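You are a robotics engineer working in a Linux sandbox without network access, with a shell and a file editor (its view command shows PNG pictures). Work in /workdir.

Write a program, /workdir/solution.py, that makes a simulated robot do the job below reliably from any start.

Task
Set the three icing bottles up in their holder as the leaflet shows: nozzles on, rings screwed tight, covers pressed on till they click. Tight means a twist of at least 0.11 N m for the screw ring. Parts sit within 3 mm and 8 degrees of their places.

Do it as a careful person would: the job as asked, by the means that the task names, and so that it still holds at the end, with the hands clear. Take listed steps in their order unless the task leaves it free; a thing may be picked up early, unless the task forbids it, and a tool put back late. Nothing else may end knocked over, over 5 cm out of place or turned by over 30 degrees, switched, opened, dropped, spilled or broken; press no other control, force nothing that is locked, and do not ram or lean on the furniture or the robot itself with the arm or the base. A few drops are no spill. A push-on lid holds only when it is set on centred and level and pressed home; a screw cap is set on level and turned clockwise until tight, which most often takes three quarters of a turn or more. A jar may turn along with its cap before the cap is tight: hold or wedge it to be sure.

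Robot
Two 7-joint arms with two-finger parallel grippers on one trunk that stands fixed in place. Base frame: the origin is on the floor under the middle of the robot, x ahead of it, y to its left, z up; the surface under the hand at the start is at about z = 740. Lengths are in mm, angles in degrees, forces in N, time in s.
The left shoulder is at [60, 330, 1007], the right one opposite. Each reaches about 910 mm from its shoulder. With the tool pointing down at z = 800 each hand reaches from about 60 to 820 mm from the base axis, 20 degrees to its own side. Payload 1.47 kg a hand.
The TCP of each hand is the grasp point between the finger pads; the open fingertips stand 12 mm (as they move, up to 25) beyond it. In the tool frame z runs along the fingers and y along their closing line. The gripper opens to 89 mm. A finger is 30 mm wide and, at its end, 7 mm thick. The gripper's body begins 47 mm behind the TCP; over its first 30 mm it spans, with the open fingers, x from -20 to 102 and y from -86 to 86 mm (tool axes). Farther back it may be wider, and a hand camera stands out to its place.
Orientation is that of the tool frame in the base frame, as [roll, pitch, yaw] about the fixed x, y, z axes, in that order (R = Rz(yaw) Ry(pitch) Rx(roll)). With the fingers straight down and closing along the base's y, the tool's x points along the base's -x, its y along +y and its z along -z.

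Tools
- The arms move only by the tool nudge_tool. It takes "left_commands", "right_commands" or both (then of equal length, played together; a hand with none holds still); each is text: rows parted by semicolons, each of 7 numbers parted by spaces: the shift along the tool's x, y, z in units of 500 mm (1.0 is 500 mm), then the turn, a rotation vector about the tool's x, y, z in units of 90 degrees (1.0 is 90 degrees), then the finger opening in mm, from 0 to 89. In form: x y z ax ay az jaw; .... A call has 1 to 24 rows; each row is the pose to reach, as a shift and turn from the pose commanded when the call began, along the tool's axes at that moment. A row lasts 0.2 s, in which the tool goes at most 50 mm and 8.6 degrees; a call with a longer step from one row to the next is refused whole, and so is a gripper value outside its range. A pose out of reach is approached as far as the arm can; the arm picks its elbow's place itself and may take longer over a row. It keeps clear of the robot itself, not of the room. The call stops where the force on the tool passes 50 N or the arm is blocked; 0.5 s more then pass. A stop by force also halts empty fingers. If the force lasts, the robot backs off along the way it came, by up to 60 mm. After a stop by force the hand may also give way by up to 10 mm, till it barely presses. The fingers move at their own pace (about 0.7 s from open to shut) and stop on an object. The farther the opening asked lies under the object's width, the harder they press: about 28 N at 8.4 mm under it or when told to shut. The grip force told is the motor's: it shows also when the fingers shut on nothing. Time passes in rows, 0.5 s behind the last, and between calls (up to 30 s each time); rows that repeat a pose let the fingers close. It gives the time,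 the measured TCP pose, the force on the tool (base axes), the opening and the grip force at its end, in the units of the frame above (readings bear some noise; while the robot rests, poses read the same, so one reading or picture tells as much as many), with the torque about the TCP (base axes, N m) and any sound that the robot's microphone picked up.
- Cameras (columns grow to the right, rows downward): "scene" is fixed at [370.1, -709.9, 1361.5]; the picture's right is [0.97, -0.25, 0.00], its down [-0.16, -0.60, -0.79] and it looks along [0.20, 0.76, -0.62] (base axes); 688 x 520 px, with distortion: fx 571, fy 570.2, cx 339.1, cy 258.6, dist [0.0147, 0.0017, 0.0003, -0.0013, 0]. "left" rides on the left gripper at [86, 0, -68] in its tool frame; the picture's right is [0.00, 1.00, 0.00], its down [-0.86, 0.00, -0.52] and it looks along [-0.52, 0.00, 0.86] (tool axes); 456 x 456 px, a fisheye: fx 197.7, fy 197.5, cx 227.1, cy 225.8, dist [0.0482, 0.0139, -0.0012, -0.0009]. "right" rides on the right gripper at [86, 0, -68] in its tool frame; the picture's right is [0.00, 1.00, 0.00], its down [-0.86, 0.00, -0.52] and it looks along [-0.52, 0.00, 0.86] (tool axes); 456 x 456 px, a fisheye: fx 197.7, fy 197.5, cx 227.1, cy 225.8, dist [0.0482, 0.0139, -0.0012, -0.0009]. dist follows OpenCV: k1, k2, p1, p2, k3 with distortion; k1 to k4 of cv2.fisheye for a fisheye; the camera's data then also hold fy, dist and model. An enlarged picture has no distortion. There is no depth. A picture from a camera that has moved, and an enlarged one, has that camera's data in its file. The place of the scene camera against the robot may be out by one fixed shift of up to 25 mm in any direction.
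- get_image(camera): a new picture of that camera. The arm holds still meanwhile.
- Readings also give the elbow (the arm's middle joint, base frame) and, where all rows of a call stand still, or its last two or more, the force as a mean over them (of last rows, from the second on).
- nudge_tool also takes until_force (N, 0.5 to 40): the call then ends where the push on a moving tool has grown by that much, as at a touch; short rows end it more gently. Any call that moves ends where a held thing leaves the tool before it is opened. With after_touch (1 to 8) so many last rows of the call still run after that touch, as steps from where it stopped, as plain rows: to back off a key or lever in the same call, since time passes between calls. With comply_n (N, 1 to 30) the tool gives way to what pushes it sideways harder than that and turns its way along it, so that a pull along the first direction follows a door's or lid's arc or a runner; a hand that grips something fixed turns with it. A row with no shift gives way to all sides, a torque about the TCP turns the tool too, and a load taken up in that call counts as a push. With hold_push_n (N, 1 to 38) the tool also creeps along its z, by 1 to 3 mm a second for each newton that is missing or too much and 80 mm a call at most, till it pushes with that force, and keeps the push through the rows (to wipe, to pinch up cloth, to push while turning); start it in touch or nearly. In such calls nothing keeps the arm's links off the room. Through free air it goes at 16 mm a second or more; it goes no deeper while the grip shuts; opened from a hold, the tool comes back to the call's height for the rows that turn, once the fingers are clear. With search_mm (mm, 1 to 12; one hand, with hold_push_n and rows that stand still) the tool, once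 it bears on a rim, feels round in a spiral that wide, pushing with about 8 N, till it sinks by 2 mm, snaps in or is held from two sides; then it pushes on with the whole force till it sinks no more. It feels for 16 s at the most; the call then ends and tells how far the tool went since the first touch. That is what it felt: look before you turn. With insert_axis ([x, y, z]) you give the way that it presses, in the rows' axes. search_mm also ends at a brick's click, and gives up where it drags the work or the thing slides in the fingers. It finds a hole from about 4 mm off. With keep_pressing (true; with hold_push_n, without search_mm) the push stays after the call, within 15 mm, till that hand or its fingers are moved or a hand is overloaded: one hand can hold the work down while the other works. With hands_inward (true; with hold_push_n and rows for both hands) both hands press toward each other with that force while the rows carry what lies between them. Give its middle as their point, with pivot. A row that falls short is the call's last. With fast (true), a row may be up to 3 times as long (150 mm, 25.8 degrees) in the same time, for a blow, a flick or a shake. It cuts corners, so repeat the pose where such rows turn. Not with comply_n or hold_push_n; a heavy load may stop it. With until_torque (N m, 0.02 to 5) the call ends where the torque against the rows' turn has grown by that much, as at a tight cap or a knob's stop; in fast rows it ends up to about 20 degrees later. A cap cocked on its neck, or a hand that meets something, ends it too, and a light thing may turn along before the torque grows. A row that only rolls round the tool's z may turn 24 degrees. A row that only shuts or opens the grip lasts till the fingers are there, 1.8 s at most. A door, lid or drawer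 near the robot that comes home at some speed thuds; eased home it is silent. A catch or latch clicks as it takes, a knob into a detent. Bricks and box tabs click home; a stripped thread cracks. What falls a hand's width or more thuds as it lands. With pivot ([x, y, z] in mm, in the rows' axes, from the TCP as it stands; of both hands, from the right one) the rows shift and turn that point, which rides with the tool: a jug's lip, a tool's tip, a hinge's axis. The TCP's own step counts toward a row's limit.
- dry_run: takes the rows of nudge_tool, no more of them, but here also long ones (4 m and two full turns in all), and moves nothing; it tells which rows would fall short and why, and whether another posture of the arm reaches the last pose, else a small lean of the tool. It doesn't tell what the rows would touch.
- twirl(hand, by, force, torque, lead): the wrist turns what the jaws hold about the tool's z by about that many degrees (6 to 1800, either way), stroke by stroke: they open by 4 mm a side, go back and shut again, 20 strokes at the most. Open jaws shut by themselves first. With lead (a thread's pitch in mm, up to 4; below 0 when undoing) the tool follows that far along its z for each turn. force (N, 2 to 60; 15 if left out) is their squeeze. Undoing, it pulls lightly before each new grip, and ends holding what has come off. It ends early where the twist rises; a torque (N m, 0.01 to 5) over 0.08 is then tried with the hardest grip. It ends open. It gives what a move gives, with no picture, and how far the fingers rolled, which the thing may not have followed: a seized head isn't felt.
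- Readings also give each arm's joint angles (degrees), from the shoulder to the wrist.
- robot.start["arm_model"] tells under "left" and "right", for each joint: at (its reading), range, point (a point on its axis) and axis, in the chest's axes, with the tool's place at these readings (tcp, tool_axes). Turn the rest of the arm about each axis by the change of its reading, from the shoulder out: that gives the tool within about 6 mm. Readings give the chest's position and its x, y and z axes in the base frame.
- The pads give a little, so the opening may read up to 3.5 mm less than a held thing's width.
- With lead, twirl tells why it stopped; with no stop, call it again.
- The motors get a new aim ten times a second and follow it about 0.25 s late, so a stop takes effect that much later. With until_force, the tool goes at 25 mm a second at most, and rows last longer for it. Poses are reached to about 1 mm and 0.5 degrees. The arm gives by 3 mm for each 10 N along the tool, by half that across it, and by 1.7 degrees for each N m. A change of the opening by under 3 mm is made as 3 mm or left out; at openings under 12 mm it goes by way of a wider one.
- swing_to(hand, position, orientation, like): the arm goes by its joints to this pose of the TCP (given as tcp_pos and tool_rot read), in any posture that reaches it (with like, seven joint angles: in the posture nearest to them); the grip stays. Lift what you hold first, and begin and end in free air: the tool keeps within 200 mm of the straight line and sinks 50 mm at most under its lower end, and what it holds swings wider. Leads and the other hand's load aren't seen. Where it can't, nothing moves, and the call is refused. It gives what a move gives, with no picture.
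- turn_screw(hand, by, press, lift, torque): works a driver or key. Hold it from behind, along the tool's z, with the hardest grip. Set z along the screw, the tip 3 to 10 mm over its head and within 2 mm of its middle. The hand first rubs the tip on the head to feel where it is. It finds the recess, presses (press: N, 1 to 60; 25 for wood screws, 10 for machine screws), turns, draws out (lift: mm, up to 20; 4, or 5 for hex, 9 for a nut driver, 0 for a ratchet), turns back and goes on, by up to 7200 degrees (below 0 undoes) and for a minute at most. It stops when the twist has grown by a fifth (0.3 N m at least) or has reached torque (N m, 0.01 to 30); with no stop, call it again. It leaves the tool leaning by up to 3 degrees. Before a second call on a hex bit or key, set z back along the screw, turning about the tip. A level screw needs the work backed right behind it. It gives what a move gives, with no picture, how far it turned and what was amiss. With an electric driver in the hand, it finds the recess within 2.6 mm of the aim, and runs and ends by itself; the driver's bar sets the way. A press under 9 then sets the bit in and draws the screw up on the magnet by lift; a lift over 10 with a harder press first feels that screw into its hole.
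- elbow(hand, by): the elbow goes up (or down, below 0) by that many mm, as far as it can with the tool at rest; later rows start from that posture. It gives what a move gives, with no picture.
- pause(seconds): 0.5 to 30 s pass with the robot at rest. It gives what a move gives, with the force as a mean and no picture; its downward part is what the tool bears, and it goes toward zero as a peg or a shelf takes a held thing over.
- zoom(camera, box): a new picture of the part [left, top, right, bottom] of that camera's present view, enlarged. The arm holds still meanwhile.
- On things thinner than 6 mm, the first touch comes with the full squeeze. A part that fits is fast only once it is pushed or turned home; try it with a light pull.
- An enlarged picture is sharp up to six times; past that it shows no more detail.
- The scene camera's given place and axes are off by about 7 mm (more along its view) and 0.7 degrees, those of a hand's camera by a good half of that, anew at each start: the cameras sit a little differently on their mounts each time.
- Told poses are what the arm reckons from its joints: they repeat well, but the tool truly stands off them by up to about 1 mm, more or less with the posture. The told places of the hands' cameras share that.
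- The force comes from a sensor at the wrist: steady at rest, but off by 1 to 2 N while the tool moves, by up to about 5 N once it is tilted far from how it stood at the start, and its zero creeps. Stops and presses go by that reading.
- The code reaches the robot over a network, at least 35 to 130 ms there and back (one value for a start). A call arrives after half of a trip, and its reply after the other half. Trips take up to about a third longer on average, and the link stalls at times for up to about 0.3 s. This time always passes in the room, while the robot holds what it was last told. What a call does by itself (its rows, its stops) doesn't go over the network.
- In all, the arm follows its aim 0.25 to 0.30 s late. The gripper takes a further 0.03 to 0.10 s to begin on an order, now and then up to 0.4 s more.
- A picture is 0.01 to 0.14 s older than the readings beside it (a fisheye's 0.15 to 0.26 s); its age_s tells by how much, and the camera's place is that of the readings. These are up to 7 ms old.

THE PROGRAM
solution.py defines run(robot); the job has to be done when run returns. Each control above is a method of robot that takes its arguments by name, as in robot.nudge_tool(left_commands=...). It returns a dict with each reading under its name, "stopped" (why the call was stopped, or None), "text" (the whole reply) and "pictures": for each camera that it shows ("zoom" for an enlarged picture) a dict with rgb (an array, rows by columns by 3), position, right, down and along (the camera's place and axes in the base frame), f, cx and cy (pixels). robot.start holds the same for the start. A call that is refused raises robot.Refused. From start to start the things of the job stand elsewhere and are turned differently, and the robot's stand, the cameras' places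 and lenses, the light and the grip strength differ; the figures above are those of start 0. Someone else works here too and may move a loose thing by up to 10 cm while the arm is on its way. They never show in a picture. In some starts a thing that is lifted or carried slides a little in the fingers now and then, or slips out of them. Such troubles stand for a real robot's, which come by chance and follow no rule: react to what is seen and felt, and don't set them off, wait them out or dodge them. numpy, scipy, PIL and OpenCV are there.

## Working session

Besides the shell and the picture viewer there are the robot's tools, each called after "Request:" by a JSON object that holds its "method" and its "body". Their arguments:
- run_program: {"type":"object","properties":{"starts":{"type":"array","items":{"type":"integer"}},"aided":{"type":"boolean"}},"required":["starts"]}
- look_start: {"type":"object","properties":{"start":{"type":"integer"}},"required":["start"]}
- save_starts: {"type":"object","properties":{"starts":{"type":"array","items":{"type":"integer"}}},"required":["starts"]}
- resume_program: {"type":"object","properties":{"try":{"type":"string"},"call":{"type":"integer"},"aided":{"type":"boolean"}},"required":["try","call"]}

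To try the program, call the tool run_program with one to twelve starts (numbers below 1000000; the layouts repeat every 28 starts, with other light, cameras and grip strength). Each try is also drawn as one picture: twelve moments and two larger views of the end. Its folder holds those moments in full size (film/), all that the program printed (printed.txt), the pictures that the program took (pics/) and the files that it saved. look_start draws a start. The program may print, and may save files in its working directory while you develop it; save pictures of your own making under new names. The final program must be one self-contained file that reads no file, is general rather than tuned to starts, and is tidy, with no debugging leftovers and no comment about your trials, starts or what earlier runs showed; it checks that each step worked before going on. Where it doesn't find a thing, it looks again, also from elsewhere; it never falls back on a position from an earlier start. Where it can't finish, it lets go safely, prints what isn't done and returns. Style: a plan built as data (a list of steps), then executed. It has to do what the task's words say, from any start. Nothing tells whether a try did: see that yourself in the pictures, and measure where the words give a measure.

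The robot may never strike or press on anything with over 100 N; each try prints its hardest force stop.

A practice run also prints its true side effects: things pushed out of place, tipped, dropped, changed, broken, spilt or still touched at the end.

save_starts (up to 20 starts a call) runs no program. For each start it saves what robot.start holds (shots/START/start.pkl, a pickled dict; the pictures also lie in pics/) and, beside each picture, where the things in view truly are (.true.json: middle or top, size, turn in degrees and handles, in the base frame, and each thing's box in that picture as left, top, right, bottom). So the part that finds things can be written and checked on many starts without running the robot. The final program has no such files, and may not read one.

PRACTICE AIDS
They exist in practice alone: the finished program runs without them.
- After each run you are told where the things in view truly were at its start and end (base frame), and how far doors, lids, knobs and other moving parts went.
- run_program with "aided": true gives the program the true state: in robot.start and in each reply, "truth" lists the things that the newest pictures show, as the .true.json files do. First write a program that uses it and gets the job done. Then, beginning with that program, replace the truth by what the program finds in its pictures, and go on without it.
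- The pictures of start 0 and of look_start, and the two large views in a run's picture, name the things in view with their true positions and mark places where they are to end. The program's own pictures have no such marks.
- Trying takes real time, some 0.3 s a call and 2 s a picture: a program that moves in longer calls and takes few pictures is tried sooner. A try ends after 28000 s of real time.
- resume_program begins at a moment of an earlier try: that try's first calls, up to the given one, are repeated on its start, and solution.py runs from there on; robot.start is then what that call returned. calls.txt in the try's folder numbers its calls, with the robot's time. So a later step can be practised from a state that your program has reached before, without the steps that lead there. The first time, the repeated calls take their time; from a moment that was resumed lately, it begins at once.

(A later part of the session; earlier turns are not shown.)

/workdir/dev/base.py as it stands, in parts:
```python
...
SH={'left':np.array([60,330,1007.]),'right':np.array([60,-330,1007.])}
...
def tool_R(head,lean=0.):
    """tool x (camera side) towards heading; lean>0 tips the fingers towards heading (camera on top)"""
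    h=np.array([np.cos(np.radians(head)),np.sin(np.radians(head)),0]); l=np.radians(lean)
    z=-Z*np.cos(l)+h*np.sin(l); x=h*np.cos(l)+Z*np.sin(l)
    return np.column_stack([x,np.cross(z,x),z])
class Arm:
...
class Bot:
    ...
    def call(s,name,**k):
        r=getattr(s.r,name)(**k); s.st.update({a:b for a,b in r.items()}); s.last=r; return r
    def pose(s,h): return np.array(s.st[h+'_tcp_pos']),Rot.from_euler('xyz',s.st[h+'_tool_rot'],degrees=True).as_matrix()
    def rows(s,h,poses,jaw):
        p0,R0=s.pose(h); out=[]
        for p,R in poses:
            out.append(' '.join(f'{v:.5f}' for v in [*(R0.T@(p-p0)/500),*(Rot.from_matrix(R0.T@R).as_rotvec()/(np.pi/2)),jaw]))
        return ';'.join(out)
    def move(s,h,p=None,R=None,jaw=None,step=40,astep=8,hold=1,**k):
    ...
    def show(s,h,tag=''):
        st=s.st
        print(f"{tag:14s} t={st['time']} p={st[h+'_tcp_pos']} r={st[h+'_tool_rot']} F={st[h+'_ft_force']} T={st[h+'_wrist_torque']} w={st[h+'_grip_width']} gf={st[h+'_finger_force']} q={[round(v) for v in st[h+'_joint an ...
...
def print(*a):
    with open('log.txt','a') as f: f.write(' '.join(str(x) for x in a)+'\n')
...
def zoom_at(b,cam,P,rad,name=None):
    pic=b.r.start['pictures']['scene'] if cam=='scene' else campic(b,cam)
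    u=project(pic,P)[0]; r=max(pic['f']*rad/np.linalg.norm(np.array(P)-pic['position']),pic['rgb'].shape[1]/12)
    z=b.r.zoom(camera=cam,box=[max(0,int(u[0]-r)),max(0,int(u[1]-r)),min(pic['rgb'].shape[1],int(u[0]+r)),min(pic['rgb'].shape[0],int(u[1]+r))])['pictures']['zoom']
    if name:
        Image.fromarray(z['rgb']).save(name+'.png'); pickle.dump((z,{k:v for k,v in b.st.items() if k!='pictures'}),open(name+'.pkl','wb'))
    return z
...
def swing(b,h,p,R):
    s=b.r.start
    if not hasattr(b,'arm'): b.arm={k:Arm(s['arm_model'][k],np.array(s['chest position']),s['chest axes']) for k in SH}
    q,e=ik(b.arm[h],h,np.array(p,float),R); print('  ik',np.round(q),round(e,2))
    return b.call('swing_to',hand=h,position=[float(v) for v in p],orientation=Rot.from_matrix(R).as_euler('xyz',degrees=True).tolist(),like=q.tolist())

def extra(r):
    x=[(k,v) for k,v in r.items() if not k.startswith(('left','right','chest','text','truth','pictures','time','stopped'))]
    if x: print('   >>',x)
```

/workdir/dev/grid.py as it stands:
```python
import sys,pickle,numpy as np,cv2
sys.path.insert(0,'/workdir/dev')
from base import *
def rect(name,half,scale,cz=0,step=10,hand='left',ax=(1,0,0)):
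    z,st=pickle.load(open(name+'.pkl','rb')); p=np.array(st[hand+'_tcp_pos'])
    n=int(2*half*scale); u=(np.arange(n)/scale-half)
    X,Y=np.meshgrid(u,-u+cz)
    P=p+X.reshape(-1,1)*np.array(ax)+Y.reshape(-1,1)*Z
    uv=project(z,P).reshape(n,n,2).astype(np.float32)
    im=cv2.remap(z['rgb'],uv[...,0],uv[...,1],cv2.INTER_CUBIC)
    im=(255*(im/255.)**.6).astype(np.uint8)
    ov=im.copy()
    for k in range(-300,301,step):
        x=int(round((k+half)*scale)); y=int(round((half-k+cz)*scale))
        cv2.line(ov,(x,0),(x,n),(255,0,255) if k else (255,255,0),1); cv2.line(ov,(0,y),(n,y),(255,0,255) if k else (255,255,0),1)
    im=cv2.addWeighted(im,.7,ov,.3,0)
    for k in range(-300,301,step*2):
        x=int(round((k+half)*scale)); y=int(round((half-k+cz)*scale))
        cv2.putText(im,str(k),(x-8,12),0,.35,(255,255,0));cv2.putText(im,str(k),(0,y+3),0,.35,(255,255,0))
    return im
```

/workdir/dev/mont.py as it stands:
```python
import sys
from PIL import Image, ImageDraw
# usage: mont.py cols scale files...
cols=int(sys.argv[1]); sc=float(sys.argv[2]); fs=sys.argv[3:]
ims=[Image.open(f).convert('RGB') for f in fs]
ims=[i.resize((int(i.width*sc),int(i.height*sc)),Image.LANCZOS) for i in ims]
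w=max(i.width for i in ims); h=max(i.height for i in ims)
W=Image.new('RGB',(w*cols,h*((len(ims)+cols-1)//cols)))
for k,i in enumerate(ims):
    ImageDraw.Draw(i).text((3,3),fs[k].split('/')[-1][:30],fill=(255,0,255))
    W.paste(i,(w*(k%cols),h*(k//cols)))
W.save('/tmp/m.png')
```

```bash
cd /workdir; d=$(ls -d runs/* | tail -1); echo $d; cut -c1-230 $d/log.txt | sed 's/gf=.* stop=None//'; tail -1 $d/calls.txt
```

```text
runs/011_start0
open           t=65.0 p=[602.8, -115.7, 858.2] r=[179.9, -0.1, -137.8] F=[0.4, -0.1, -0.1] T=[0.02, 0.06, 0.0] w=48.1 
row 1 steps farther than a row can; nothing moved
back           t=68.3 p=[602.1, -115.9, 856.0] r=[180.0, 0.2, 168.2] F=[0.8, 0.1, 0.2] T=[-0.03, 0.12, 0.0] w=48.1 
back2          t=69.2 p=[600.5, -116.1, 854.6] r=[-180.0, 0.1, 167.9] F=[0.4, -0.3, -0.1] T=[0.04, 0.05, 0.0] w=48.1 
stroke         t=74.2 p=[601.6, -115.9, 853.0] r=[-180.0, 0.0, -151.9] F=[-3.9, -2.1, 10.2] T=[-0.08, 0.23, 0.03] w=38.0 
   truth [('holder', [583.0, -33.0, 755.0], -77.0, 0), ('nozzle', [603.0, -115.0, 856.0], -61.0, 0), ('bottle', [603.0, -116.0, 797.0], 99.0, 0), ('w ring', [603.0, -116.0, 842.0], 2.0, 0)]
open           t=75.8 p=[601.5, -116.0, 853.0] r=[-180.0, 0.1, -151.9] F=[0.1, -0.4, -0.5] T=[0.06, 0.0, 0.01] w=48.1 
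row 1 steps farther than a row can; nothing moved
back           t=79.1 p=[601.2, -115.2, 845.8] r=[-180.0, -0.2, 165.9] F=[0.0, 0.1, -0.1] T=[-0.01, 0.01, 0.0] w=48.1 
back2          t=79.9 p=[600.8, -116.6, 853.3] r=[-180.0, -0.2, 165.6] F=[-0.2, -0.3, -0.4] T=[0.05, -0.03, 0.0] w=48.1 
stroke         t=85.0 p=[601.7, -116.6, 851.7] r=[-179.9, -0.3, -154.3] F=[-3.0, -1.9, 10.3] T=[0.0, 0.33, 0.02] w=38.0 
   truth [('holder', [583.0, -33.0, 755.0], -77.0, 0), ('nozzle', [603.0, -116.0, 856.0], -62.0, 0), ('bottle', [603.0, -116.0, 797.0], 98.0, 0), ('w ring', [603.0, -116.0, 841.0], 42.0, 0)]
open           t=86.5 p=[601.5, -116.8, 851.7] r=[-179.9, -0.3, -154.3] F=[0.5, -0.7, -0.2] T=[0.1, 0.07, 0.0] w=47.7 
row 1 steps farther than a row can; nothing moved
back           t=89.8 p=[600.7, -116.1, 845.6] r=[-180.0, 0.2, 164.8] F=[0.2, -0.4, -0.1] T=[0.07, 0.02, -0.01] w=47.7 
back2          t=90.7 p=[601.7, -116.7, 850.8] r=[180.0, 0.1, 164.5] F=[0.3, -0.4, -0.8] T=[0.05, 0.05, -0.01] w=47.7 
stroke         t=95.7 p=[602.4, -116.2, 849.3] r=[179.9, 0.0, -155.2] F=[-2.2, -1.0, 10.2] T=[0.0, 0.28, 0.03] w=38.0 
   truth [('holder', [583.0, -33.0, 755.0], -77.0, 0), ('nozzle', [603.0, -116.0, 856.0], -62.0, 0), ('bottle', [603.0, -116.0, 797.0], 98.0, 0), ('w ring', [603.0, -116.0, 839.0], 83.0, 0)]
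open           t=97.7 p=[602.2, -116.3, 849.3] r=[-180.0, -0.1, -155.2] F=[0.6, -0.4, 0.1] T=[0.06, 0.09, 0.0] w=48.1 
row 1 steps farther than a row can; nothing moved
back           t=101.0 p=[601.7, -116.7, 842.0] r=[-179.8, 0.1, 163.5] F=[0.2, -0.6, -0.4] T=[0.07, 0.03, 0.01] w=48.1 
back2          t=101.9 p=[601.0, -115.9, 849.3] r=[-179.8, 0.1, 163.3] F=[0.9, -0.8, -0.1] T=[0.12, 0.13, 0.0] w=48.1 
stroke         t=106.9 p=[601.6, -116.1, 847.4] r=[-179.9, -0.2, -156.6] F=[-3.7, -2.4, 11.4] T=[-0.06, 0.27, 0.01] w=37.6 
   truth [('holder', [584.0, -33.0, 755.0], -77.0, 0), ('nozzle', [603.0, -116.0, 856.0], -63.0, 0), ('bottle', [603.0, -116.0, 797.0], 97.0, 0), ('w ring', [603.0, -116.0, 837.0], 123.0, 0)]
open           t=108.5 p=[601.5, -116.1, 847.5] r=[-179.9, -0.2, -156.6] F=[0.5, -0.2, -0.3] T=[0.03, 0.08, 0.0] w=47.7 
row 1 steps farther than a row can; nothing moved
back           t=111.8 p=[601.8, -115.9, 840.5] r=[180.0, 0.2, 163.2] F=[0.5, -0.1, -0.4] T=[0.01, 0.08, 0.0] w=48.1 
back2          t=112.6 p=[600.0, -115.7, 847.6] r=[-180.0, 0.2, 162.9] F=[0.5, -0.3, -0.2] T=[0.04, 0.07, 0.0] w=48.1 
stroke         t=117.7 p=[601.7, -116.1, 846.8] r=[179.9, 0.0, -157.0] F=[-3.4, -2.1, 11.4] T=[0.05, 0.28, 0.07] w=37.6 
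   truth [('holder', [584.0, -33.0, 755.0], -77.0, 0), ('nozzle', [604.0, -116.0, 856.0], 93.0, 0), ('bottle', [604.0, -115.0, 797.0], -107.0, 0), ('w ring', [604.0, -115.0, 836.0], 163.0, 0)]
collar         t=124.3 p=[602.1, -115.2, 870.5] r=[-180.0, 0.1, 72.3] F=[1.1, -0.7, 0.0] T=[0.08, 0.14, 0.0] w=27.6 
pushed         t=125.9 p=[604.3, -115.0, 870.0] r=[179.5, -0.2, 72.3] F=[-5.1, -3.5, 19.4] T=[-0.02, 0.27, 0.02] w=27.6 
centred        t=127.0 p=[602.9, -115.9, 869.6] r=[179.1, -0.5, 72.3] F=[-1.1, -2.9, 17.3] T=[0.07, 0.07, 0.01] w=27.6 
centred        t=128.0 p=[602.5, -115.7, 869.6] r=[179.1, -0.5, 72.3] F=[0.0, -1.7, 18.5] T=[0.11, 0.05, 0.0] w=27.6 
turn20         t=128.9 p=[602.6, -115.5, 867.9] r=[179.2, -0.7, 67.5] F=[-0.1, -1.2, 18.1] T=[0.06, 0.07, 0.09] w=27.6 
turn20         t=129.7 p=[602.4, -115.1, 867.7] r=[179.4, -0.8, 62.6] F=[-0.6, -1.3, 19.0] T=[0.04, 0.13, 0.12] w=27.2 
turn20         t=130.5 p=[602.3, -115.2, 867.7] r=[179.6, -0.8, 57.5] F=[-1.2, -1.4, 19.2] T=[0.03, 0.1, 0.14] w=27.2 
turn20         t=131.4 p=[601.9, -115.3, 867.6] r=[179.7, -0.9, 52.8] F=[-1.9, -1.6, 20.8] T=[-0.02, 0.13, 0.12] w=27.2 
turn20         t=132.2 p=[602.1, -115.2, 867.6] r=[179.7, -0.6, 47.6] F=[-3.0, -1.6, 19.8] T=[0.04, 0.18, 0.13] w=27.2 
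turn20         t=133.1 p=[602.2, -115.2, 867.5] r=[179.6, -0.7, 42.8] F=[-2.7, -2.0, 21.7] T=[0.07, 0.31, 0.13] w=27.2 
   truth [('holder', [584.0, -33.0, 755.0], -77.0, 0), ('nozzle', [603.0, -115.0, 856.0], 72.0, 0), ('bottle', [603.0, -115.0, 797.0], -129.0, 0), ('w ring', [604.0, -115.0, 836.0], 139.0, 0)]
pushed         t=134.8 p=[602.8, -115.0, 867.6] r=[179.6, -0.9, 42.6] F=[-5.3, -4.4, 30.1] T=[0.13, 0.48, 0.04] w=27.2 
centred        t=135.8 p=[602.3, -115.3, 867.5] r=[179.5, -1.2, 42.6] F=[-2.8, -1.4, 29.1] T=[0.09, 0.34, 0.01] w=27.2 
centred        t=136.8 p=[602.3, -115.4, 867.5] r=[179.5, -1.3, 42.6] F=[-2.5, -0.3, 30.2] T=[0.11, 0.35, 0.01] w=27.2 
turn30         t=137.7 p=[602.3, -115.2, 867.5] r=[179.5, -1.2, 38.1] F=[-3.4, -1.7, 30.5] T=[0.09, 0.3, 0.15] w=27.2 
turn30         t=138.5 p=[602.4, -115.4, 867.4] r=[179.8, -1.4, 32.7] F=[-2.4, -1.4, 29.6] T=[0.08, 0.24, 0.17] w=27.2 
turn30         t=139.4 p=[601.8, -115.2, 867.5] r=[179.7, -1.5, 28.0] F=[-1.7, -0.5, 28.9] T=[0.05, 0.23, 0.18] w=27.2 
turn30         t=140.2 p=[602.1, -115.1, 867.5] r=[179.9, -1.2, 23.0] F=[-3.7, -1.3, 30.3] T=[0.04, 0.21, 0.18] w=27.2 
turn30         t=141.0 p=[602.2, -115.3, 867.5] r=[179.9, -1.5, 17.9] F=[-2.8, -1.2, 29.4] T=[-0.02, 0.26, 0.18] w=27.2 
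turn30         t=141.9 p=[602.3, -115.4, 867.5] r=[-179.8, -1.4, 12.8] F=[-2.1, -1.5, 29.2] T=[-0.09, 0.14, 0.19] w=27.2 
   truth [('holder', [584.0, -33.0, 755.0], -77.0, 0), ('nozzle', [603.0, -115.0, 856.0], 50.0, 0), ('bottle', [604.0, -115.0, 797.0], -150.0, 0), ('w ring', [604.0, -115.0, 836.0], 110.0, 0)]
rel            t=143.1 p=[601.4, -116.0, 867.6] r=[-179.7, -1.2, 12.5] F=[2.7, 1.5, 14.7] T=[0.04, -0.01, 0.02] w=27.2 
101 145.8 s nudge_tool
```

```bash
cd /workdir
cat > dev/e4.py <<'E'
def run(robot):
    b=Bot(robot); h='right'; b.jaw[h]=60
    S=pickle.load(open('/workdir/shots/0/start.pkl','rb')) if 0 else None
    b.arm={k:Arm(AM[k],np.array([0,0,1007.]),np.eye(3)) for k in SH}
    def tr():
        r=robot.get_image(camera='scene'); print('   truth',[(t['name'][-6:],t['centre'],t['yaw'],t['tilt']) for t in r['truth'] if abs(t['centre'][0]-602)+abs(t['centre'][1]+116)<30 or 'holder' in t['name']])
    c=np.array([456,-135,756.]); R=tool_R(103)
    b.move(h,[520,-135,960]); b.move(h,[456,-135,860],R,jaw=60); b.move(h,c+[0,0,50],R); zoom_at(b,h,c,40,'cover_pre'); b.show(h)
    b.move(h,c+[0,0,12],R); b.move(h,jaw=0,hold=0); b.show(h,'shut'); b.move(h,[456,-135,900]); zoom_at(b,h,b.pose(h)[0]+[0,0,-12],40,'cover_own')
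    p,R=b.pose(h); ax=np.array([np.cos(np.radians(103))*np.sin(np.radians(96)),np.sin(np.radians(103))*np.sin(np.radians(96)),np.cos(np.radians(96))])
    cin=np.array([0,0,12.]); Rp=tool_R(13,96)
    def at(z): return np.array([602.5,-115.5,z+21])-Rp@cin
    swing(b,h,at(900)+[-40,0,20],Rp); b.show(h,'swung')
    b.move(h,at(882),Rp); b.show(h); zoom_at(b,'left',[602,-116,880],45,'cover_side'); zoom_at(b,h,[602,-116,875],50,'cover_own2')
    b.move(h,at(858),Rp); b.show(h); zoom_at(b,'left',[602,-116,860],36,'cover_side2'); zoom_at(b,h,[602,-116,855],36,'cover_own3')
    for f in (3,6,6,6,6):
        r=b.move(h,b.pose(h)[0]-[0,0,14],Rp,until_force=f,hold=0,step=4); b.show(h,f'press{f}'); extra(r); print(r['stopped']); tr()
        if f>3:
            f=0
    for f in (12,18,24):
        r=b.move(h,b.pose(h)[0]-[0,0,14],Rp,until_force=f,hold=0,step=2); b.show(h,f'press{f}'); extra(r); print(r['stopped']); tr()
    zoom_at(b,'left',[602,-116,860],36,'cover_side3'); zoom_at(b,h,[602,-116,855],36,'cover_own4')
    b.move(h,jaw=55,hold=0); b.move(h,b.pose(h)[0]-Rp[:,2]*60)
E
python3 -c "
import pickle
print('AM='+repr(pickle.load(open('shots/0/start.pkl','rb'))['arm_model']))" > dev/am.py
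cat dev/base.py dev/am.py dev/e4.py > solution.py
```

```text
(no output)
```

Request:
{"method": "resume_program", "body": {"try": "runs/011_start0", "call": 101, "aided": true}}

```text
start 0: the program ran to its end; ended at 182 s after 35 calls; force stops 0; side effects: none; picture: runs/012_start0/film.png
truly, at the start (base frame, mm): bottle holder middle [583.0, -33.0, 755.0], turned -77.0 degrees; icing bottle middle [702.0, -19.0, 791.0], turned 134.0 degrees; round nozzle middle [406.0, -76.0, 758.0], turned -54.0 degrees; icing bottle middle [716.0, 154.0, 791.0], turned 59.0 degrees; star nozzle middle [470.0, 100.0, 759.0], turned -79.0 degrees; icing bottle middle [359.0, 27.0, 791.0], turned 150.0 degrees; grass nozzle middle [517.0, 227.0, 756.0], turned 128.0 degrees; screw ring middle [418.0, -331.0, 753.0], turned -176.0 degrees; nozzle cover middle [680.0, -254.0, 756.0], turned -167.0 degrees; screw ring middle [591.0, -225.0, 753.0], turned 128.0 degrees; nozzle cover middle [707.0, -172.0, 756.0], turned 127.0 degrees; screw ring middle [430.0, -216.0, 753.0], turned 11.0 degrees; nozzle cover middle [456.0, -135.0, 756.0], turned 103.0 degrees; stitch wheel middle [518.0, -378.0, 763.0], turned -90.0 degrees; wavy wheel middle [608.0, -378.0, 763.0], turned -90.0 degrees; edge wheel middle [518.0, -462.0, 763.0], turned -90.0 degrees
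truly, at the end (base frame, mm): bottle holder middle [575.0, -38.0, 755.0], turned -83.0 degrees; icing bottle middle [702.0, -19.0, 791.0], turned 134.0 degrees; round nozzle middle [585.0, -122.0, 856.0], turned 44.0 degrees; icing bottle middle [716.0, 154.0, 791.0], turned 59.0 degrees; star nozzle middle [470.0, 100.0, 759.0], turned -79.0 degrees; icing bottle middle [585.0, -122.0, 797.0], turned -157.0 degrees; grass nozzle middle [517.0, 227.0, 756.0], turned 128.0 degrees; screw ring middle [418.0, -331.0, 753.0], turned -176.0 degrees; nozzle cover middle [680.0, -254.0, 756.0], turned -167.0 degrees; screw ring middle [591.0, -225.0, 753.0], turned 128.0 degrees; nozzle cover middle [707.0, -172.0, 756.0], turned 127.0 degrees; screw ring middle [585.0, -122.0, 836.0], turned 103.0 degrees; nozzle cover middle [585.0, -122.0, 864.0], turned 179.0 degrees; wavy wheel middle [608.0, -378.0, 763.0], turned -90.0 degrees; stitch wheel middle [518.0, -378.0, 763.0], turned -90.0 degrees; stitch wheel middle [698.0, -378.0, 763.0], turned -90.0 degrees
```

```bash
cd /workdir; d=$(ls -d runs/* | tail -1); echo $d; cut -c1-230 $d/log.txt | sed 's/gf=.* stop=.*//'; tail -1 $d/calls.txt;  python3 dev/mont.py 4 1 $d/cover_{pre,own,side,own2,side2,own3,side3,own4}.png
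```

```text
runs/012_start0
               t=151.9 p=[455.5, -134.7, 806.0] r=[-179.8, -0.1, 103.1] F=[0.2, -0.3, -0.1] T=[0.05, 0.04, 0.01] w=59.7 
shut           t=154.8 p=[457.0, -135.3, 768.2] r=[179.6, 0.1, 103.1] F=[0.7, -0.3, -0.2] T=[0.04, 0.1, 0.0] w=33.2 
  ik [-92. -72. 121. 145.  32. -76.  54.] 0.01
swung          t=161.2 p=[550.6, -118.0, 939.3] r=[-0.7, -83.9, -166.4] F=[0.4, -1.0, -0.3] T=[-0.02, -0.04, 0.17] w=33.2 
               t=162.4 p=[591.1, -118.6, 901.5] r=[-0.2, -84.1, -166.5] F=[0.5, -1.1, 0.1] T=[-0.03, 0.01, 0.18] w=33.2 
               t=163.9 p=[590.7, -117.3, 878.1] r=[0.1, -84.1, -167.3] F=[0.3, -0.8, -0.4] T=[-0.01, -0.05, 0.13] w=33.2 
press3         t=166.0 p=[590.9, -117.7, 868.2] r=[1.4, -83.8, -168.6] F=[0.8, -1.6, 0.4] T=[-0.03, -0.07, 0.25] w=33.2 
stopped in row 4 (right hand): the force on the tool changed by as much as was asked; the commanded pose now lies on the row's line, as far along as the tool got
   truth [('holder', [584.0, -33.0, 755.0], -77.0, 0), ('nozzle', [603.0, -116.0, 856.0], 47.0, 0), ('bottle', [603.0, -116.0, 797.0], -153.0, 0), ('w ring', [603.0, -116.0, 836.0], 106.0, 0), (' cover', [602.0, -115.0, 870.0], -1
press6         t=167.3 p=[590.9, -118.0, 867.7] r=[1.2, -83.9, -168.4] F=[0.6, -1.0, 0.1] T=[-0.03, 0.01, 0.17] w=33.2 
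stopped in row 3 (right hand): the force on the tool changed by as much as was asked; the commanded pose now lies on the row's line, as far along as the tool got
   truth [('holder', [584.0, -33.0, 755.0], -77.0, 0), ('nozzle', [602.0, -116.0, 856.0], 47.0, 0), ('bottle', [603.0, -116.0, 797.0], -153.0, 0), ('w ring', [603.0, -116.0, 836.0], 106.0, 0), (' cover', [602.0, -115.0, 870.0], -1
press6         t=168.9 p=[591.4, -118.2, 863.2] r=[-1.3, -84.2, -165.4] F=[0.4, -1.3, 1.2] T=[0.0, -0.04, 0.18] w=33.2 
stopped in row 4 (right hand): the force on the tool changed by as much as was asked; the commanded pose now lies on the row's line, as far along as the tool got
   truth [('holder', [584.0, -33.0, 755.0], -77.0, 0), ('nozzle', [602.0, -115.0, 856.0], 47.0, 0), ('bottle', [602.0, -116.0, 797.0], -153.0, 0), ('w ring', [602.0, -116.0, 837.0], 106.0, 0), (' cover', [602.0, -115.0, 865.0], -1
press6         t=170.2 p=[591.6, -118.3, 863.1] r=[-2.1, -83.7, -164.7] F=[0.5, -1.3, 1.0] T=[-0.02, -0.04, 0.18] w=33.2 
stopped in row 3 (right hand): the force on the tool changed by as much as was asked; the commanded pose now lies on the row's line, as far along as the tool got
   truth [('holder', [584.0, -33.0, 755.0], -77.0, 0), ('nozzle', [602.0, -116.0, 856.0], 47.0, 0), ('bottle', [603.0, -116.0, 797.0], -153.0, 0), ('w ring', [603.0, -116.0, 837.0], 106.0, 0), (' cover', [602.0, -115.0, 865.0], -1
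press6         t=171.6 p=[591.6, -118.1, 863.1] r=[-0.6, -83.7, -166.2] F=[0.9, -1.3, 1.9] T=[-0.02, -0.02, 0.18] w=33.2 
stopped in row 3 (right hand): the force on the tool changed by as much as was asked; the commanded pose now lies on the row's line, as far along as the tool got
   truth [('holder', [584.0, -33.0, 755.0], -77.0, 0), ('nozzle', [602.0, -115.0, 856.0], 47.0, 0), ('bottle', [603.0, -116.0, 797.0], -153.0, 0), ('w ring', [602.0, -116.0, 837.0], 106.0, 0), (' cover', [602.0, -115.0, 865.0], -1
press12        t=173.5 p=[591.4, -117.7, 863.2] r=[1.8, -83.8, -169.0] F=[0.8, -1.2, 2.1] T=[-0.01, -0.01, 0.15] w=33.2 
stopped in row 6 (right hand): the force on the tool changed by as much as was asked; the commanded pose now lies on the row's line, as far along as the tool got
   truth [('holder', [584.0, -33.0, 755.0], -77.0, 0), ('nozzle', [602.0, -115.0, 856.0], 47.0, 0), ('bottle', [602.0, -116.0, 797.0], -153.0, 0), ('w ring', [602.0, -115.0, 837.0], 106.0, 0), (' cover', [602.0, -115.0, 865.0], -1
press18        t=175.7 p=[591.3, -118.0, 861.0] r=[-0.9, -82.9, -166.4] F=[1.0, -2.3, 19.6] T=[0.01, -0.22, 0.14] w=33.2 
   >> [('heard', 'snap')]
None
   truth [('holder', [584.0, -33.0, 755.0], -77.0, 0), ('nozzle', [602.0, -115.0, 856.0], 47.0, 0), ('bottle', [602.0, -115.0, 797.0], -153.0, 0), ('w ring', [602.0, -115.0, 836.0], 106.0, 0), (' cover', [602.0, -115.0, 864.0], -1
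press24        t=177.8 p=[592.0, -118.0, 857.8] r=[-1.1, -83.0, -165.7] F=[-0.1, -2.4, 35.8] T=[-0.07, -0.32, 0.06] w=33.2 
None
   truth [('holder', [584.0, -33.0, 755.0], -77.0, 0), ('nozzle', [602.0, -115.0, 856.0], 47.0, 0), ('bottle', [603.0, -115.0, 797.0], -153.0, 0), ('w ring', [603.0, -115.0, 836.0], 106.0, 0), (' cover', [603.0, -116.0, 864.0], -1
136 181.5 s nudge_tool
```

View /tmp/m.png

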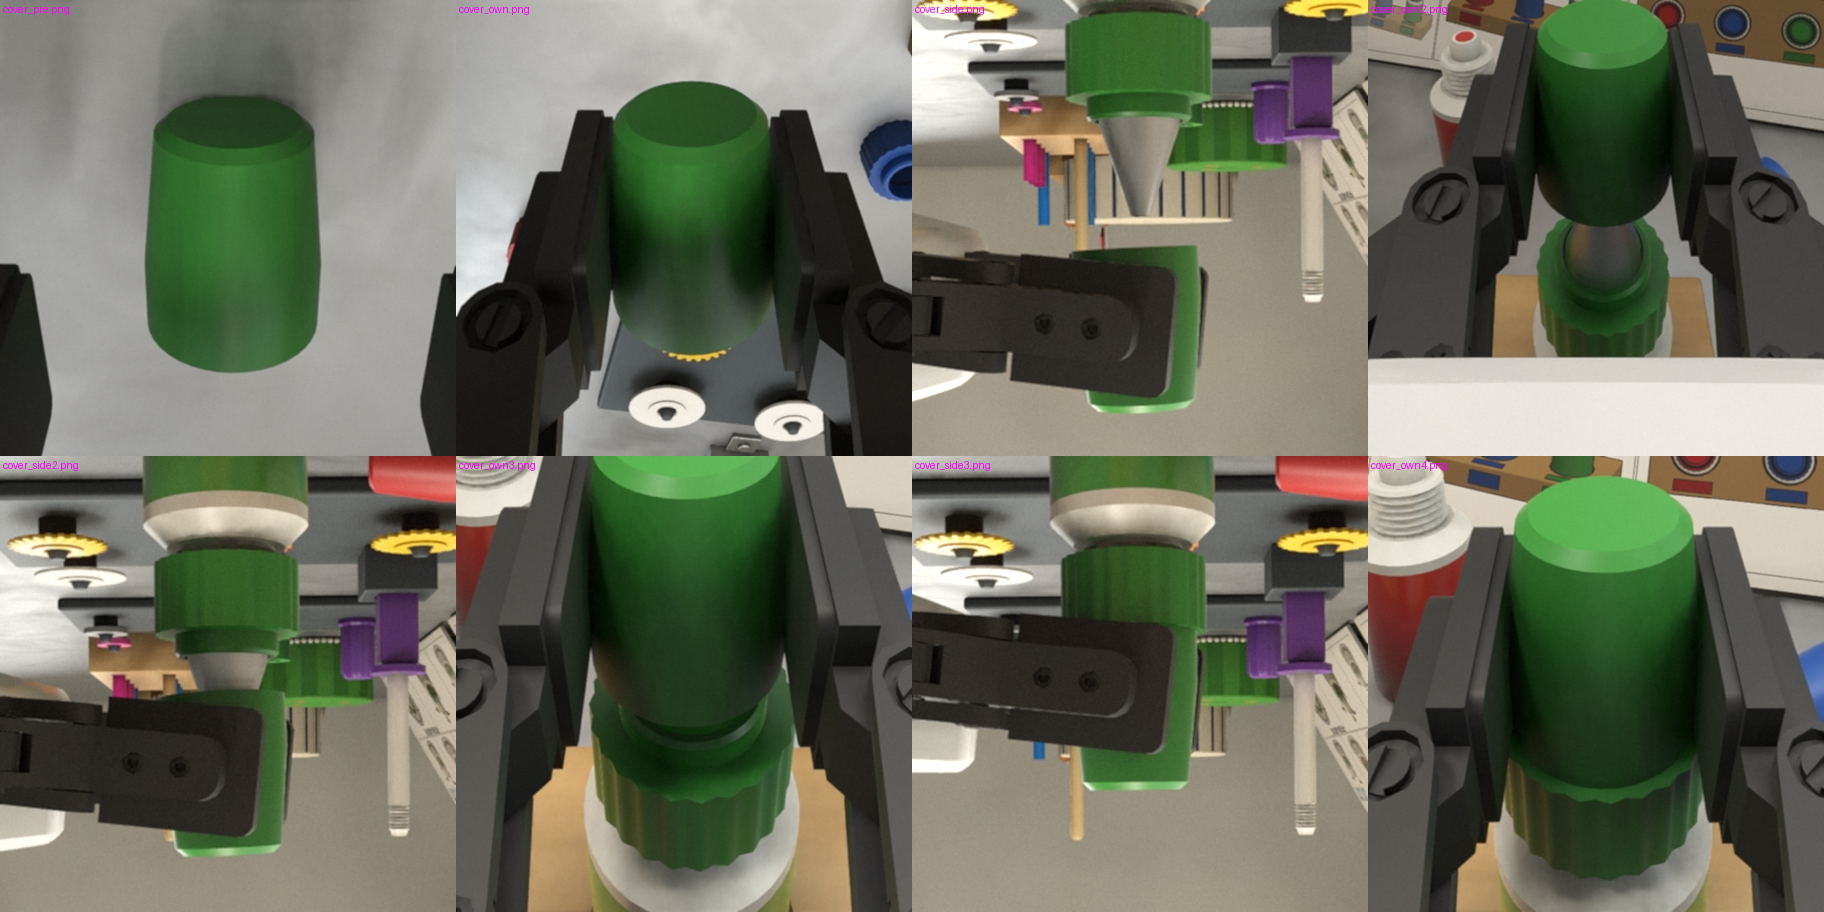

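```bash
cd /workdir
cat > dev/e5.py <<'E'
def both(b,T,n=None):
    cmd={}; P={}
    for h in SH:
        p0,R0=b.pose(h); P[h]=(p0,R0)
    for h in SH:
        p0,R0=P[h]; p1,h0,h1,l0,l1=T[h]
        cmd[h+'_commands']=b.rows(h,[(p0+(p1-p0)*min(1,i/n),tool_R(h0+(h1-h0)*min(1,i/n),l0+(l1-l0)*min(1,i/n))) for i in range(1,n+2)],89)
    return b.call('nudge_tool',fast=True,**cmd)
def run(robot):
    b=Bot(robot); out=[]
    def tiles(tag):
        for h,sg in (('left',1),('right',-1)):
            for x in (420,700):
                for y in (20+sg*240,20-sg*30):
                    z=zoom_at(b,h,np.array([x,y,750.]),170); out.append(dict(tag=tag,hand=h,pic=z,pose=b.pose(h)))
    both(b,{'left':(np.array([480,220,1050.]),180,180,0,0),'right':(np.array([480,-180,1050.]),180,180,0,0)},5); b.show('left'); b.show('right')
    tiles('A')
    z=zoom_at(b,'left',np.array([900,0,880.]),150,'leafL'); z=zoom_at(b,'right',np.array([900,0,880.]),150,'leafR')
    both(b,{'left':(np.array([520,220,1000.]),180,360,0,31),'right':(np.array([520,-180,1000.]),180,0,0,31)},10); b.show('left'); b.show('right')
    tiles('B')
    pickle.dump(dict(views=out,truth=b.st['truth'],truth0=robot.start['truth'],start={k:v for k,v in robot.start.items() if k!='pictures'},lens={h:{k:v for k,v in robot.start['pictures'][h].items() if k!='rgb'} for h in SH}),open('survey.pkl','wb'))
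E
cat dev/base.py dev/e5.py > solution.py
```

```text
(no output)
```

Request:
{"method": "run_program", "body": {"starts": [28,29,30,31], "aided": true}}

```text
start 28: the program ran to its end; ended at 6 s after 20 calls; force stops 0; side effects: none; picture: runs/013_start28/film.png
truly, at the start (base frame, mm): bottle holder middle [583.0, -33.0, 755.0], turned -77.0 degrees; icing bottle middle [702.0, -19.0, 791.0], turned 134.0 degrees; round nozzle middle [406.0, -76.0, 758.0], turned -54.0 degrees; icing bottle middle [716.0, 154.0, 791.0], turned 59.0 degrees; star nozzle middle [470.0, 100.0, 759.0], turned -79.0 degrees; icing bottle middle [359.0, 27.0, 791.0], turned 150.0 degrees; grass nozzle middle [517.0, 227.0, 756.0], turned 128.0 degrees; screw ring middle [418.0, -331.0, 753.0], turned -176.0 degrees; nozzle cover middle [680.0, -254.0, 756.0], turned -167.0 degrees; screw ring middle [591.0, -225.0, 753.0], turned 128.0 degrees; nozzle cover middle [707.0, -172.0, 756.0], turned 127.0 degrees; screw ring middle [430.0, -216.0, 753.0], turned 11.0 degrees; nozzle cover middle [456.0, -135.0, 756.0], turned 103.0 degrees; stitch wheel middle [518.0, -378.0, 763.0], turned -90.0 degrees; folded blue t-shirt middle [538.0, 421.0, 771.0], turned -89.0 degrees; wavy wheel middle [608.0, -378.0, 763.0], turned -90.0 degrees
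truly, at the end (base frame, mm): bottle holder middle [583.0, -33.0, 755.0], turned -77.0 degrees; icing bottle middle [702.0, -19.0, 791.0], turned 134.0 degrees; round nozzle middle [406.0, -76.0, 758.0], turned -54.0 degrees; icing bottle middle [716.0, 154.0, 791.0], turned 59.0 degrees; star nozzle middle [470.0, 100.0, 759.0], turned -79.0 degrees; icing bottle middle [359.0, 27.0, 791.0], turned 150.0 degrees; grass nozzle middle [517.0, 227.0, 756.0], turned 128.0 degrees; screw ring middle [418.0, -331.0, 753.0], turned -176.0 degrees; nozzle cover middle [680.0, -254.0, 756.0], turned -167.0 degrees; screw ring middle [591.0, -225.0, 753.0], turned 128.0 degrees; nozzle cover middle [707.0, -172.0, 756.0], turned 127.0 degrees; screw ring middle [430.0, -216.0, 753.0], turned 11.0 degrees; nozzle cover middle [456.0, -135.0, 756.0], turned 103.0 degrees; folded blue t-shirt middle [538.0, 421.0, 771.0], turned -89.0 degrees; stitch wheel middle [518.0, -378.0, 763.0], turned -90.0 degrees; wavy wheel middle [608.0, -378.0, 763.0], turned -90.0 degrees

start 29: the program ran to its end; ended at 7 s after 20 calls; force stops 0; side effects: none; picture: runs/013_start29/film.png
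truly, at the start (base frame, mm): bottle holder middle [648.0, -85.0, 755.0], turned -90.0 degrees; icing bottle middle [353.0, 107.0, 791.0], turned 120.0 degrees; round nozzle middle [471.0, 150.0, 758.0], turned -74.0 degrees; icing bottle middle [566.0, 88.0, 791.0], turned 111.0 degrees; star nozzle middle [775.0, -10.0, 759.0], turned 76.0 degrees; icing bottle middle [764.0, 117.0, 791.0], turned 53.0 degrees; grass nozzle middle [661.0, -310.0, 756.0], turned 64.0 degrees; screw ring middle [521.0, -125.0, 753.0], turned -102.0 degrees; nozzle cover middle [466.0, -279.0, 756.0], turned 154.0 degrees; screw ring middle [496.0, -210.0, 753.0], turned 84.0 degrees; nozzle cover middle [479.0, 60.0, 756.0], turned -154.0 degrees; screw ring middle [768.0, -69.0, 753.0], turned -102.0 degrees; nozzle cover middle [558.0, -232.0, 756.0], turned 69.0 degrees; stitch wheel middle [568.0, -428.0, 763.0], turned -90.0 degrees; folded blue t-shirt middle [588.0, 371.0, 771.0], turned -89.0 degrees; edge wheel middle [568.0, -512.0, 763.0], turned -90.0 degrees
truly, at the end (base frame, mm): bottle holder middle [648.0, -85.0, 755.0], turned -90.0 degrees; icing bottle middle [353.0, 107.0, 791.0], turned 120.0 degrees; round nozzle middle [471.0, 150.0, 758.0], turned -74.0 degrees; icing bottle middle [566.0, 88.0, 791.0], turned 111.0 degrees; star nozzle middle [775.0, -10.0, 759.0], turned 76.0 degrees; icing bottle middle [764.0, 117.0, 791.0], turned 53.0 degrees; grass nozzle middle [661.0, -310.0, 756.0], turned 64.0 degrees; screw ring middle [521.0, -125.0, 753.0], turned -102.0 degrees; nozzle cover middle [466.0, -279.0, 756.0], turned 154.0 degrees; screw ring middle [496.0, -210.0, 753.0], turned 84.0 degrees; nozzle cover middle [479.0, 60.0, 756.0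], turned -154.0 degrees; screw ring middle [768.0, -69.0, 753.0], turned -102.0 degrees; nozzle cover middle [558.0, -232.0, 756.0], turned 69.0 degrees; folded blue t-shirt middle [588.0, 371.0, 771.0], turned -89.0 degrees; folded blue t-shirt middle [598.0, 375.0, 750.0], turned -91.0 degrees; stitch wheel middle [568.0, -428.0, 763.0], turned -90.0 degrees

start 30: the program ran to its end; ended at 6 s after 20 calls; force stops 0; side effects: none; picture: runs/013_start30/film.png
truly, at the start (base frame, mm): bottle holder middle [607.0, 10.0, 755.0], turned -89.0 degrees; icing bottle middle [691.0, 41.0, 791.0], turned 84.0 degrees; round nozzle middle [422.0, 203.0, 758.0], turned -37.0 degrees; icing bottle middle [730.0, 272.0, 791.0], turned -16.0 degrees; star nozzle middle [700.0, 188.0, 759.0], turned -66.0 degrees; icing bottle middle [510.0, 193.0, 791.0], turned -31.0 degrees; grass nozzle middle [612.0, 227.0, 756.0], turned -58.0 degrees; screw ring middle [496.0, -239.0, 753.0], turned -87.0 degrees; nozzle cover middle [495.0, -120.0, 756.0], turned 19.0 degrees; screw ring middle [468.0, 42.0, 753.0], turned 149.0 degrees; nozzle cover middle [708.0, -82.0, 756.0], turned -116.0 degrees; screw ring middle [409.0, -111.0, 753.0], turned -90.0 degrees; nozzle cover middle [702.0, -209.0, 756.0], turned 158.0 degrees; stitch wheel middle [518.0, -328.0, 763.0], turned -90.0 degrees; wavy wheel middle [608.0, -328.0, 763.0], turned -90.0 degrees; edge wheel middle [518.0, -412.0, 763.0], turned -90.0 degrees
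truly, at the end (base frame, mm): bottle holder middle [607.0, 10.0, 755.0], turned -89.0 degrees; icing bottle middle [691.0, 41.0, 791.0], turned 84.0 degrees; round nozzle middle [422.0, 203.0, 758.0], turned -37.0 degrees; icing bottle middle [730.0, 272.0, 791.0], turned -16.0 degrees; star nozzle middle [700.0, 188.0, 759.0], turned -66.0 degrees; icing bottle middle [510.0, 193.0, 791.0], turned -31.0 degrees; grass nozzle middle [612.0, 227.0, 756.0], turned -58.0 degrees; screw ring middle [496.0, -239.0, 753.0], turned -87.0 degrees; nozzle cover middle [495.0, -120.0, 756.0], turned 19.0 degrees; screw ring middle [468.0, 42.0, 753.0], turned 149.0 degrees; nozzle cover middle [708.0, -82.0, 756.0], turned -116.0 degrees; screw ring middle [409.0, -111.0, 753.0], turned -90.0 degrees; nozzle cover middle [702.0, -209.0, 756.0], turned 158.0 degrees; stitch wheel middle [518.0, -328.0, 763.0], turned -90.0 degrees; wavy wheel middle [608.0, -328.0, 763.0], turned -90.0 degrees; edge wheel middle [518.0, -412.0, 763.0], turned -90.0 degrees

start 31: the program ran to its end; ended at 6 s after 20 calls; force stops 0; side effects: none; picture: runs/013_start31/film.png
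truly, at the start (base frame, mm): bottle holder middle [593.0, -41.0, 755.0], turned -93.0 degrees; icing bottle middle [689.0, 213.0, 791.0], turned 19.0 degrees; round nozzle middle [489.0, 25.0, 758.0], turned -41.0 degrees; icing bottle middle [407.0, 160.0, 791.0], turned 35.0 degrees; star nozzle middle [732.0, 121.0, 759.0], turned 113.0 degrees; icing bottle middle [496.0, 176.0, 791.0], turned -34.0 degrees; grass nozzle middle [578.0, 135.0, 756.0], turned 172.0 degrees; screw ring middle [718.0, -19.0, 753.0], turned -26.0 degrees; nozzle cover middle [725.0, -100.0, 756.0], turned -67.0 degrees; screw ring middle [562.0, -217.0, 753.0], turned -54.0 degrees; nozzle cover middle [480.0, -129.0, 756.0], turned 129.0 degrees; screw ring middle [428.0, 78.0, 753.0], turned -179.0 degrees; nozzle cover middle [376.0, -92.0, 756.0], turned -19.0 degrees; stitch wheel middle [518.0, -378.0, 763.0], turned -90.0 degrees; folded blue t-shirt middle [538.0, 421.0, 771.0], turned -89.0 degrees; folded blue t-shirt middle [548.0, 425.0, 750.0], turned -91.0 degrees
truly, at the end (base frame, mm): bottle holder middle [593.0, -41.0, 755.0], turned -93.0 degrees; icing bottle middle [689.0, 213.0, 791.0], turned 19.0 degrees; round nozzle middle [489.0, 25.0, 758.0], turned -41.0 degrees; icing bottle middle [407.0, 160.0, 791.0], turned 35.0 degrees; star nozzle middle [732.0, 121.0, 759.0], turned 113.0 degrees; icing bottle middle [496.0, 176.0, 791.0], turned -34.0 degrees; grass nozzle middle [578.0, 135.0, 756.0], turned 172.0 degrees; screw ring middle [718.0, -19.0, 753.0], turned -26.0 degrees; nozzle cover middle [725.0, -100.0, 756.0], turned -67.0 degrees; screw ring middle [562.0, -217.0, 753.0], turned -54.0 degrees; nozzle cover middle [480.0, -129.0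, 756.0], turned 129.0 degrees; screw ring middle [428.0, 78.0, 753.0], turned -179.0 degrees; nozzle cover middle [376.0, -92.0, 756.0], turned -19.0 degrees; folded blue t-shirt middle [538.0, 421.0, 771.0], turned -89.0 degrees; stitch wheel middle [518.0, -378.0, 763.0], turned -90.0 degrees; wavy wheel middle [608.0, -378.0, 763.0], turned -90.0 degrees
```

```bash
cd /workdir; ls -ld --time-style=full-iso runs/01[3-9]*/{log.txt,leafL.png,survey.pkl} | cut -c 35-; d=$(ls -d runs/* | tail -1); cut -c1-230 $d/log.txt;  python3 dev/mont.py 6 0.72 $d/pics/*zoom.png
```

```text
026-12-26 08:44:37.435123968 +0000 runs/013_start28/leafL.png
026-12-26 08:44:42.289577342 +0000 runs/013_start28/log.txt
026-12-26 08:44:51.419124479 +0000 runs/013_start28/survey.pkl
026-12-26 08:44:39.691124050 +0000 runs/013_start29/leafL.png
026-12-26 08:44:45.162393330 +0000 runs/013_start29/log.txt
026-12-26 08:44:54.468462646 +0000 runs/013_start29/survey.pkl
026-12-26 08:44:37.887123984 +0000 runs/013_start30/leafL.png
026-12-26 08:44:43.774907613 +0000 runs/013_start30/log.txt
026-12-26 08:44:53.187124544 +0000 runs/013_start30/survey.pkl
026-12-26 08:44:38.087123992 +0000 runs/013_start31/leafL.png
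026-12-26 08:44:43.982077251 +0000 runs/013_start31/log.txt
026-12-26 08:44:52.935124534 +0000 runs/013_start31/survey.pkl
               t=1.8 p=[480.6, 219.8, 1050.4] r=[-180.0, 0.0, 180.0] F=[0.2, 0.1, -0.5] T=[-0.02, 0.03, -0.01] w=88.8 gf=0.0 q=[36, -9, -19, 113, -3, 76, -163] stop=None
               t=1.8 p=[480.0, -180.3, 1050.9] r=[180.0, 0.0, 180.0] F=[0.1, 0.1, -0.1] T=[-0.02, 0.02, 0.0] w=88.8 gf=0.1 q=[89, -16, -62, 110, -14, 78, -149] stop=None
               t=5.7 p=[519.8, 219.8, 999.6] r=[-179.9, -31.1, 0.1] F=[-0.2, 0.3, -0.3] T=[-0.05, -0.06, -0.03] w=88.8 gf=0.0 q=[0, -19, 15, 143, -7, 26, 21] stop=None
               t=5.7 p=[519.7, -179.8, 998.9] r=[-179.8, -31.1, -0.1] F=[0.0, -0.1, 0.1] T=[-0.02, -0.01, -0.01] w=88.8 gf=0.0 q=[32, -16, -12, 139, -28, 30, 41] stop=None
```

View /tmp/m.png

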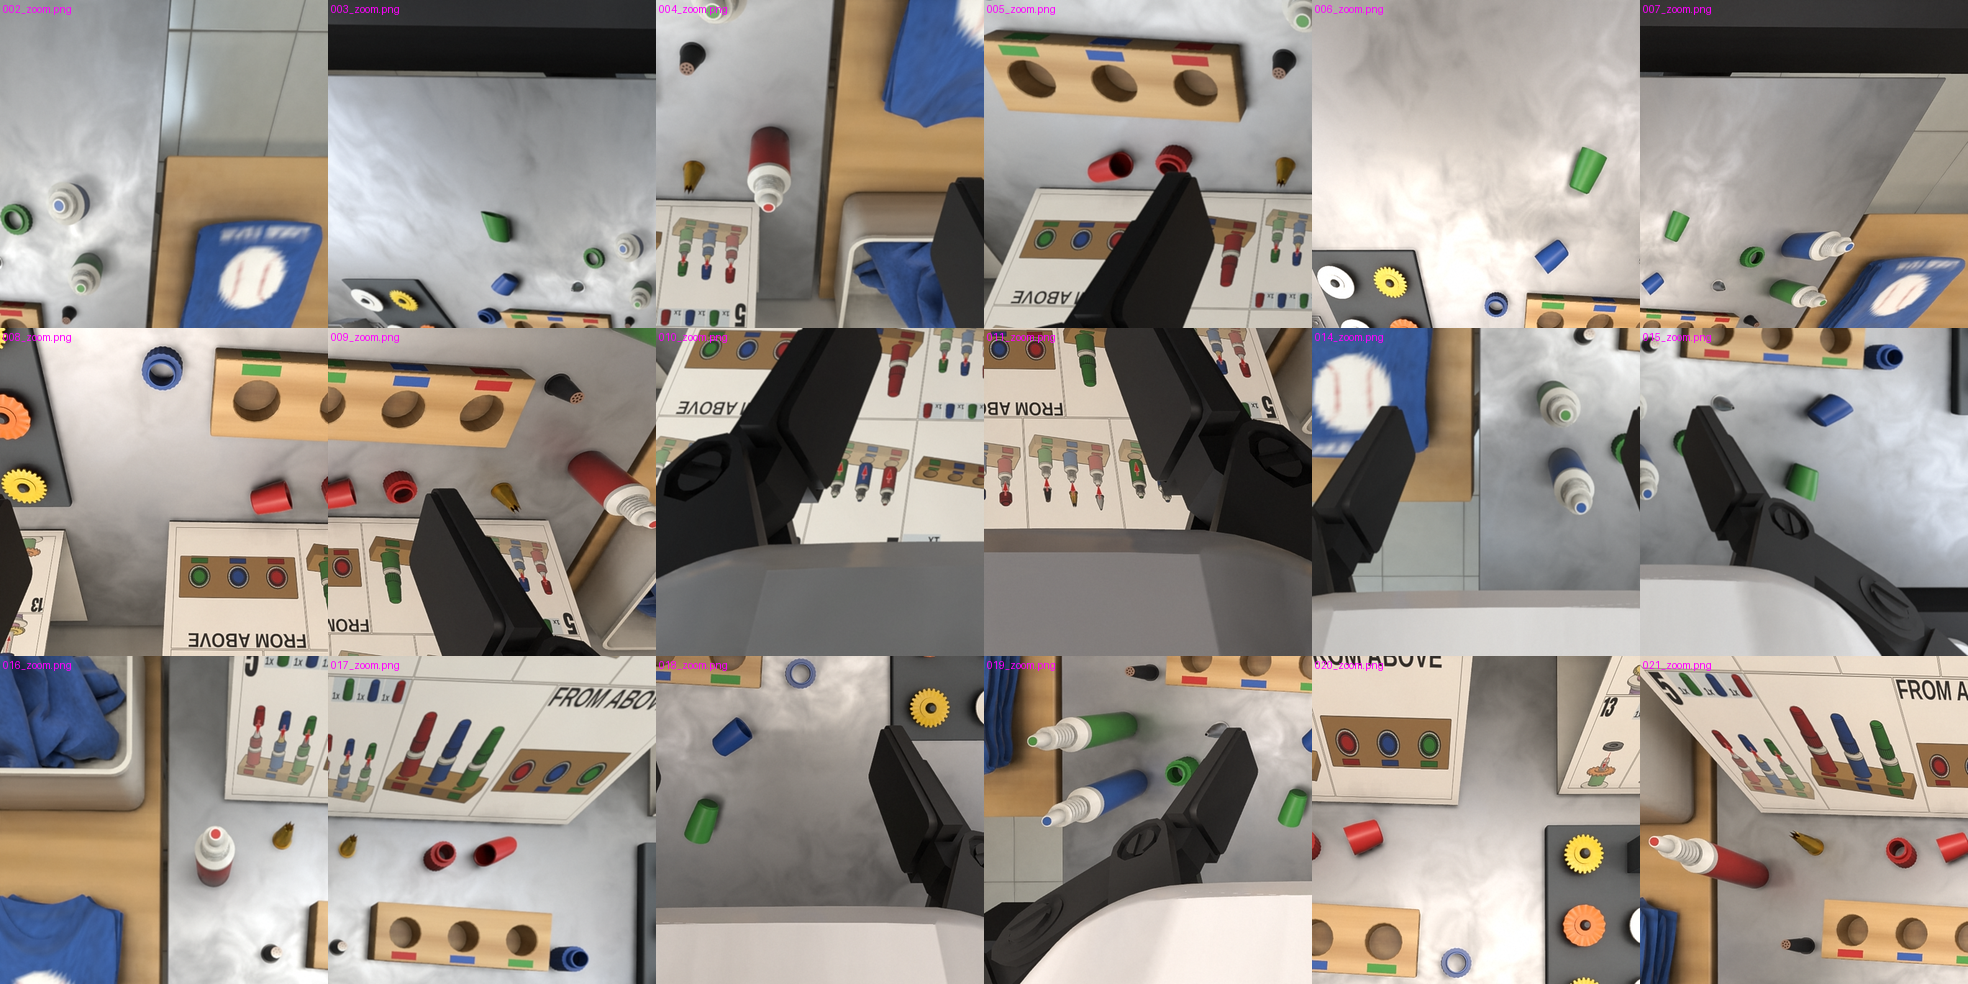

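```bash
cd /workdir
python3 - <<'E'
import sys; sys.path.insert(0,'/workdir/dev')
from grid import *
Image.fromarray(np.hstack([rect('/workdir/runs/006_start0/bottleG_side2',27,12,10,5),rect('/workdir/runs/012_start0/cover_side',36,9,-2,5,'right'),rect('/workdir/runs/012_start0/cover_side2',36,9,-22,5,'right')])).save('/tmp/m.png')
E
```

```text
(no output)
```

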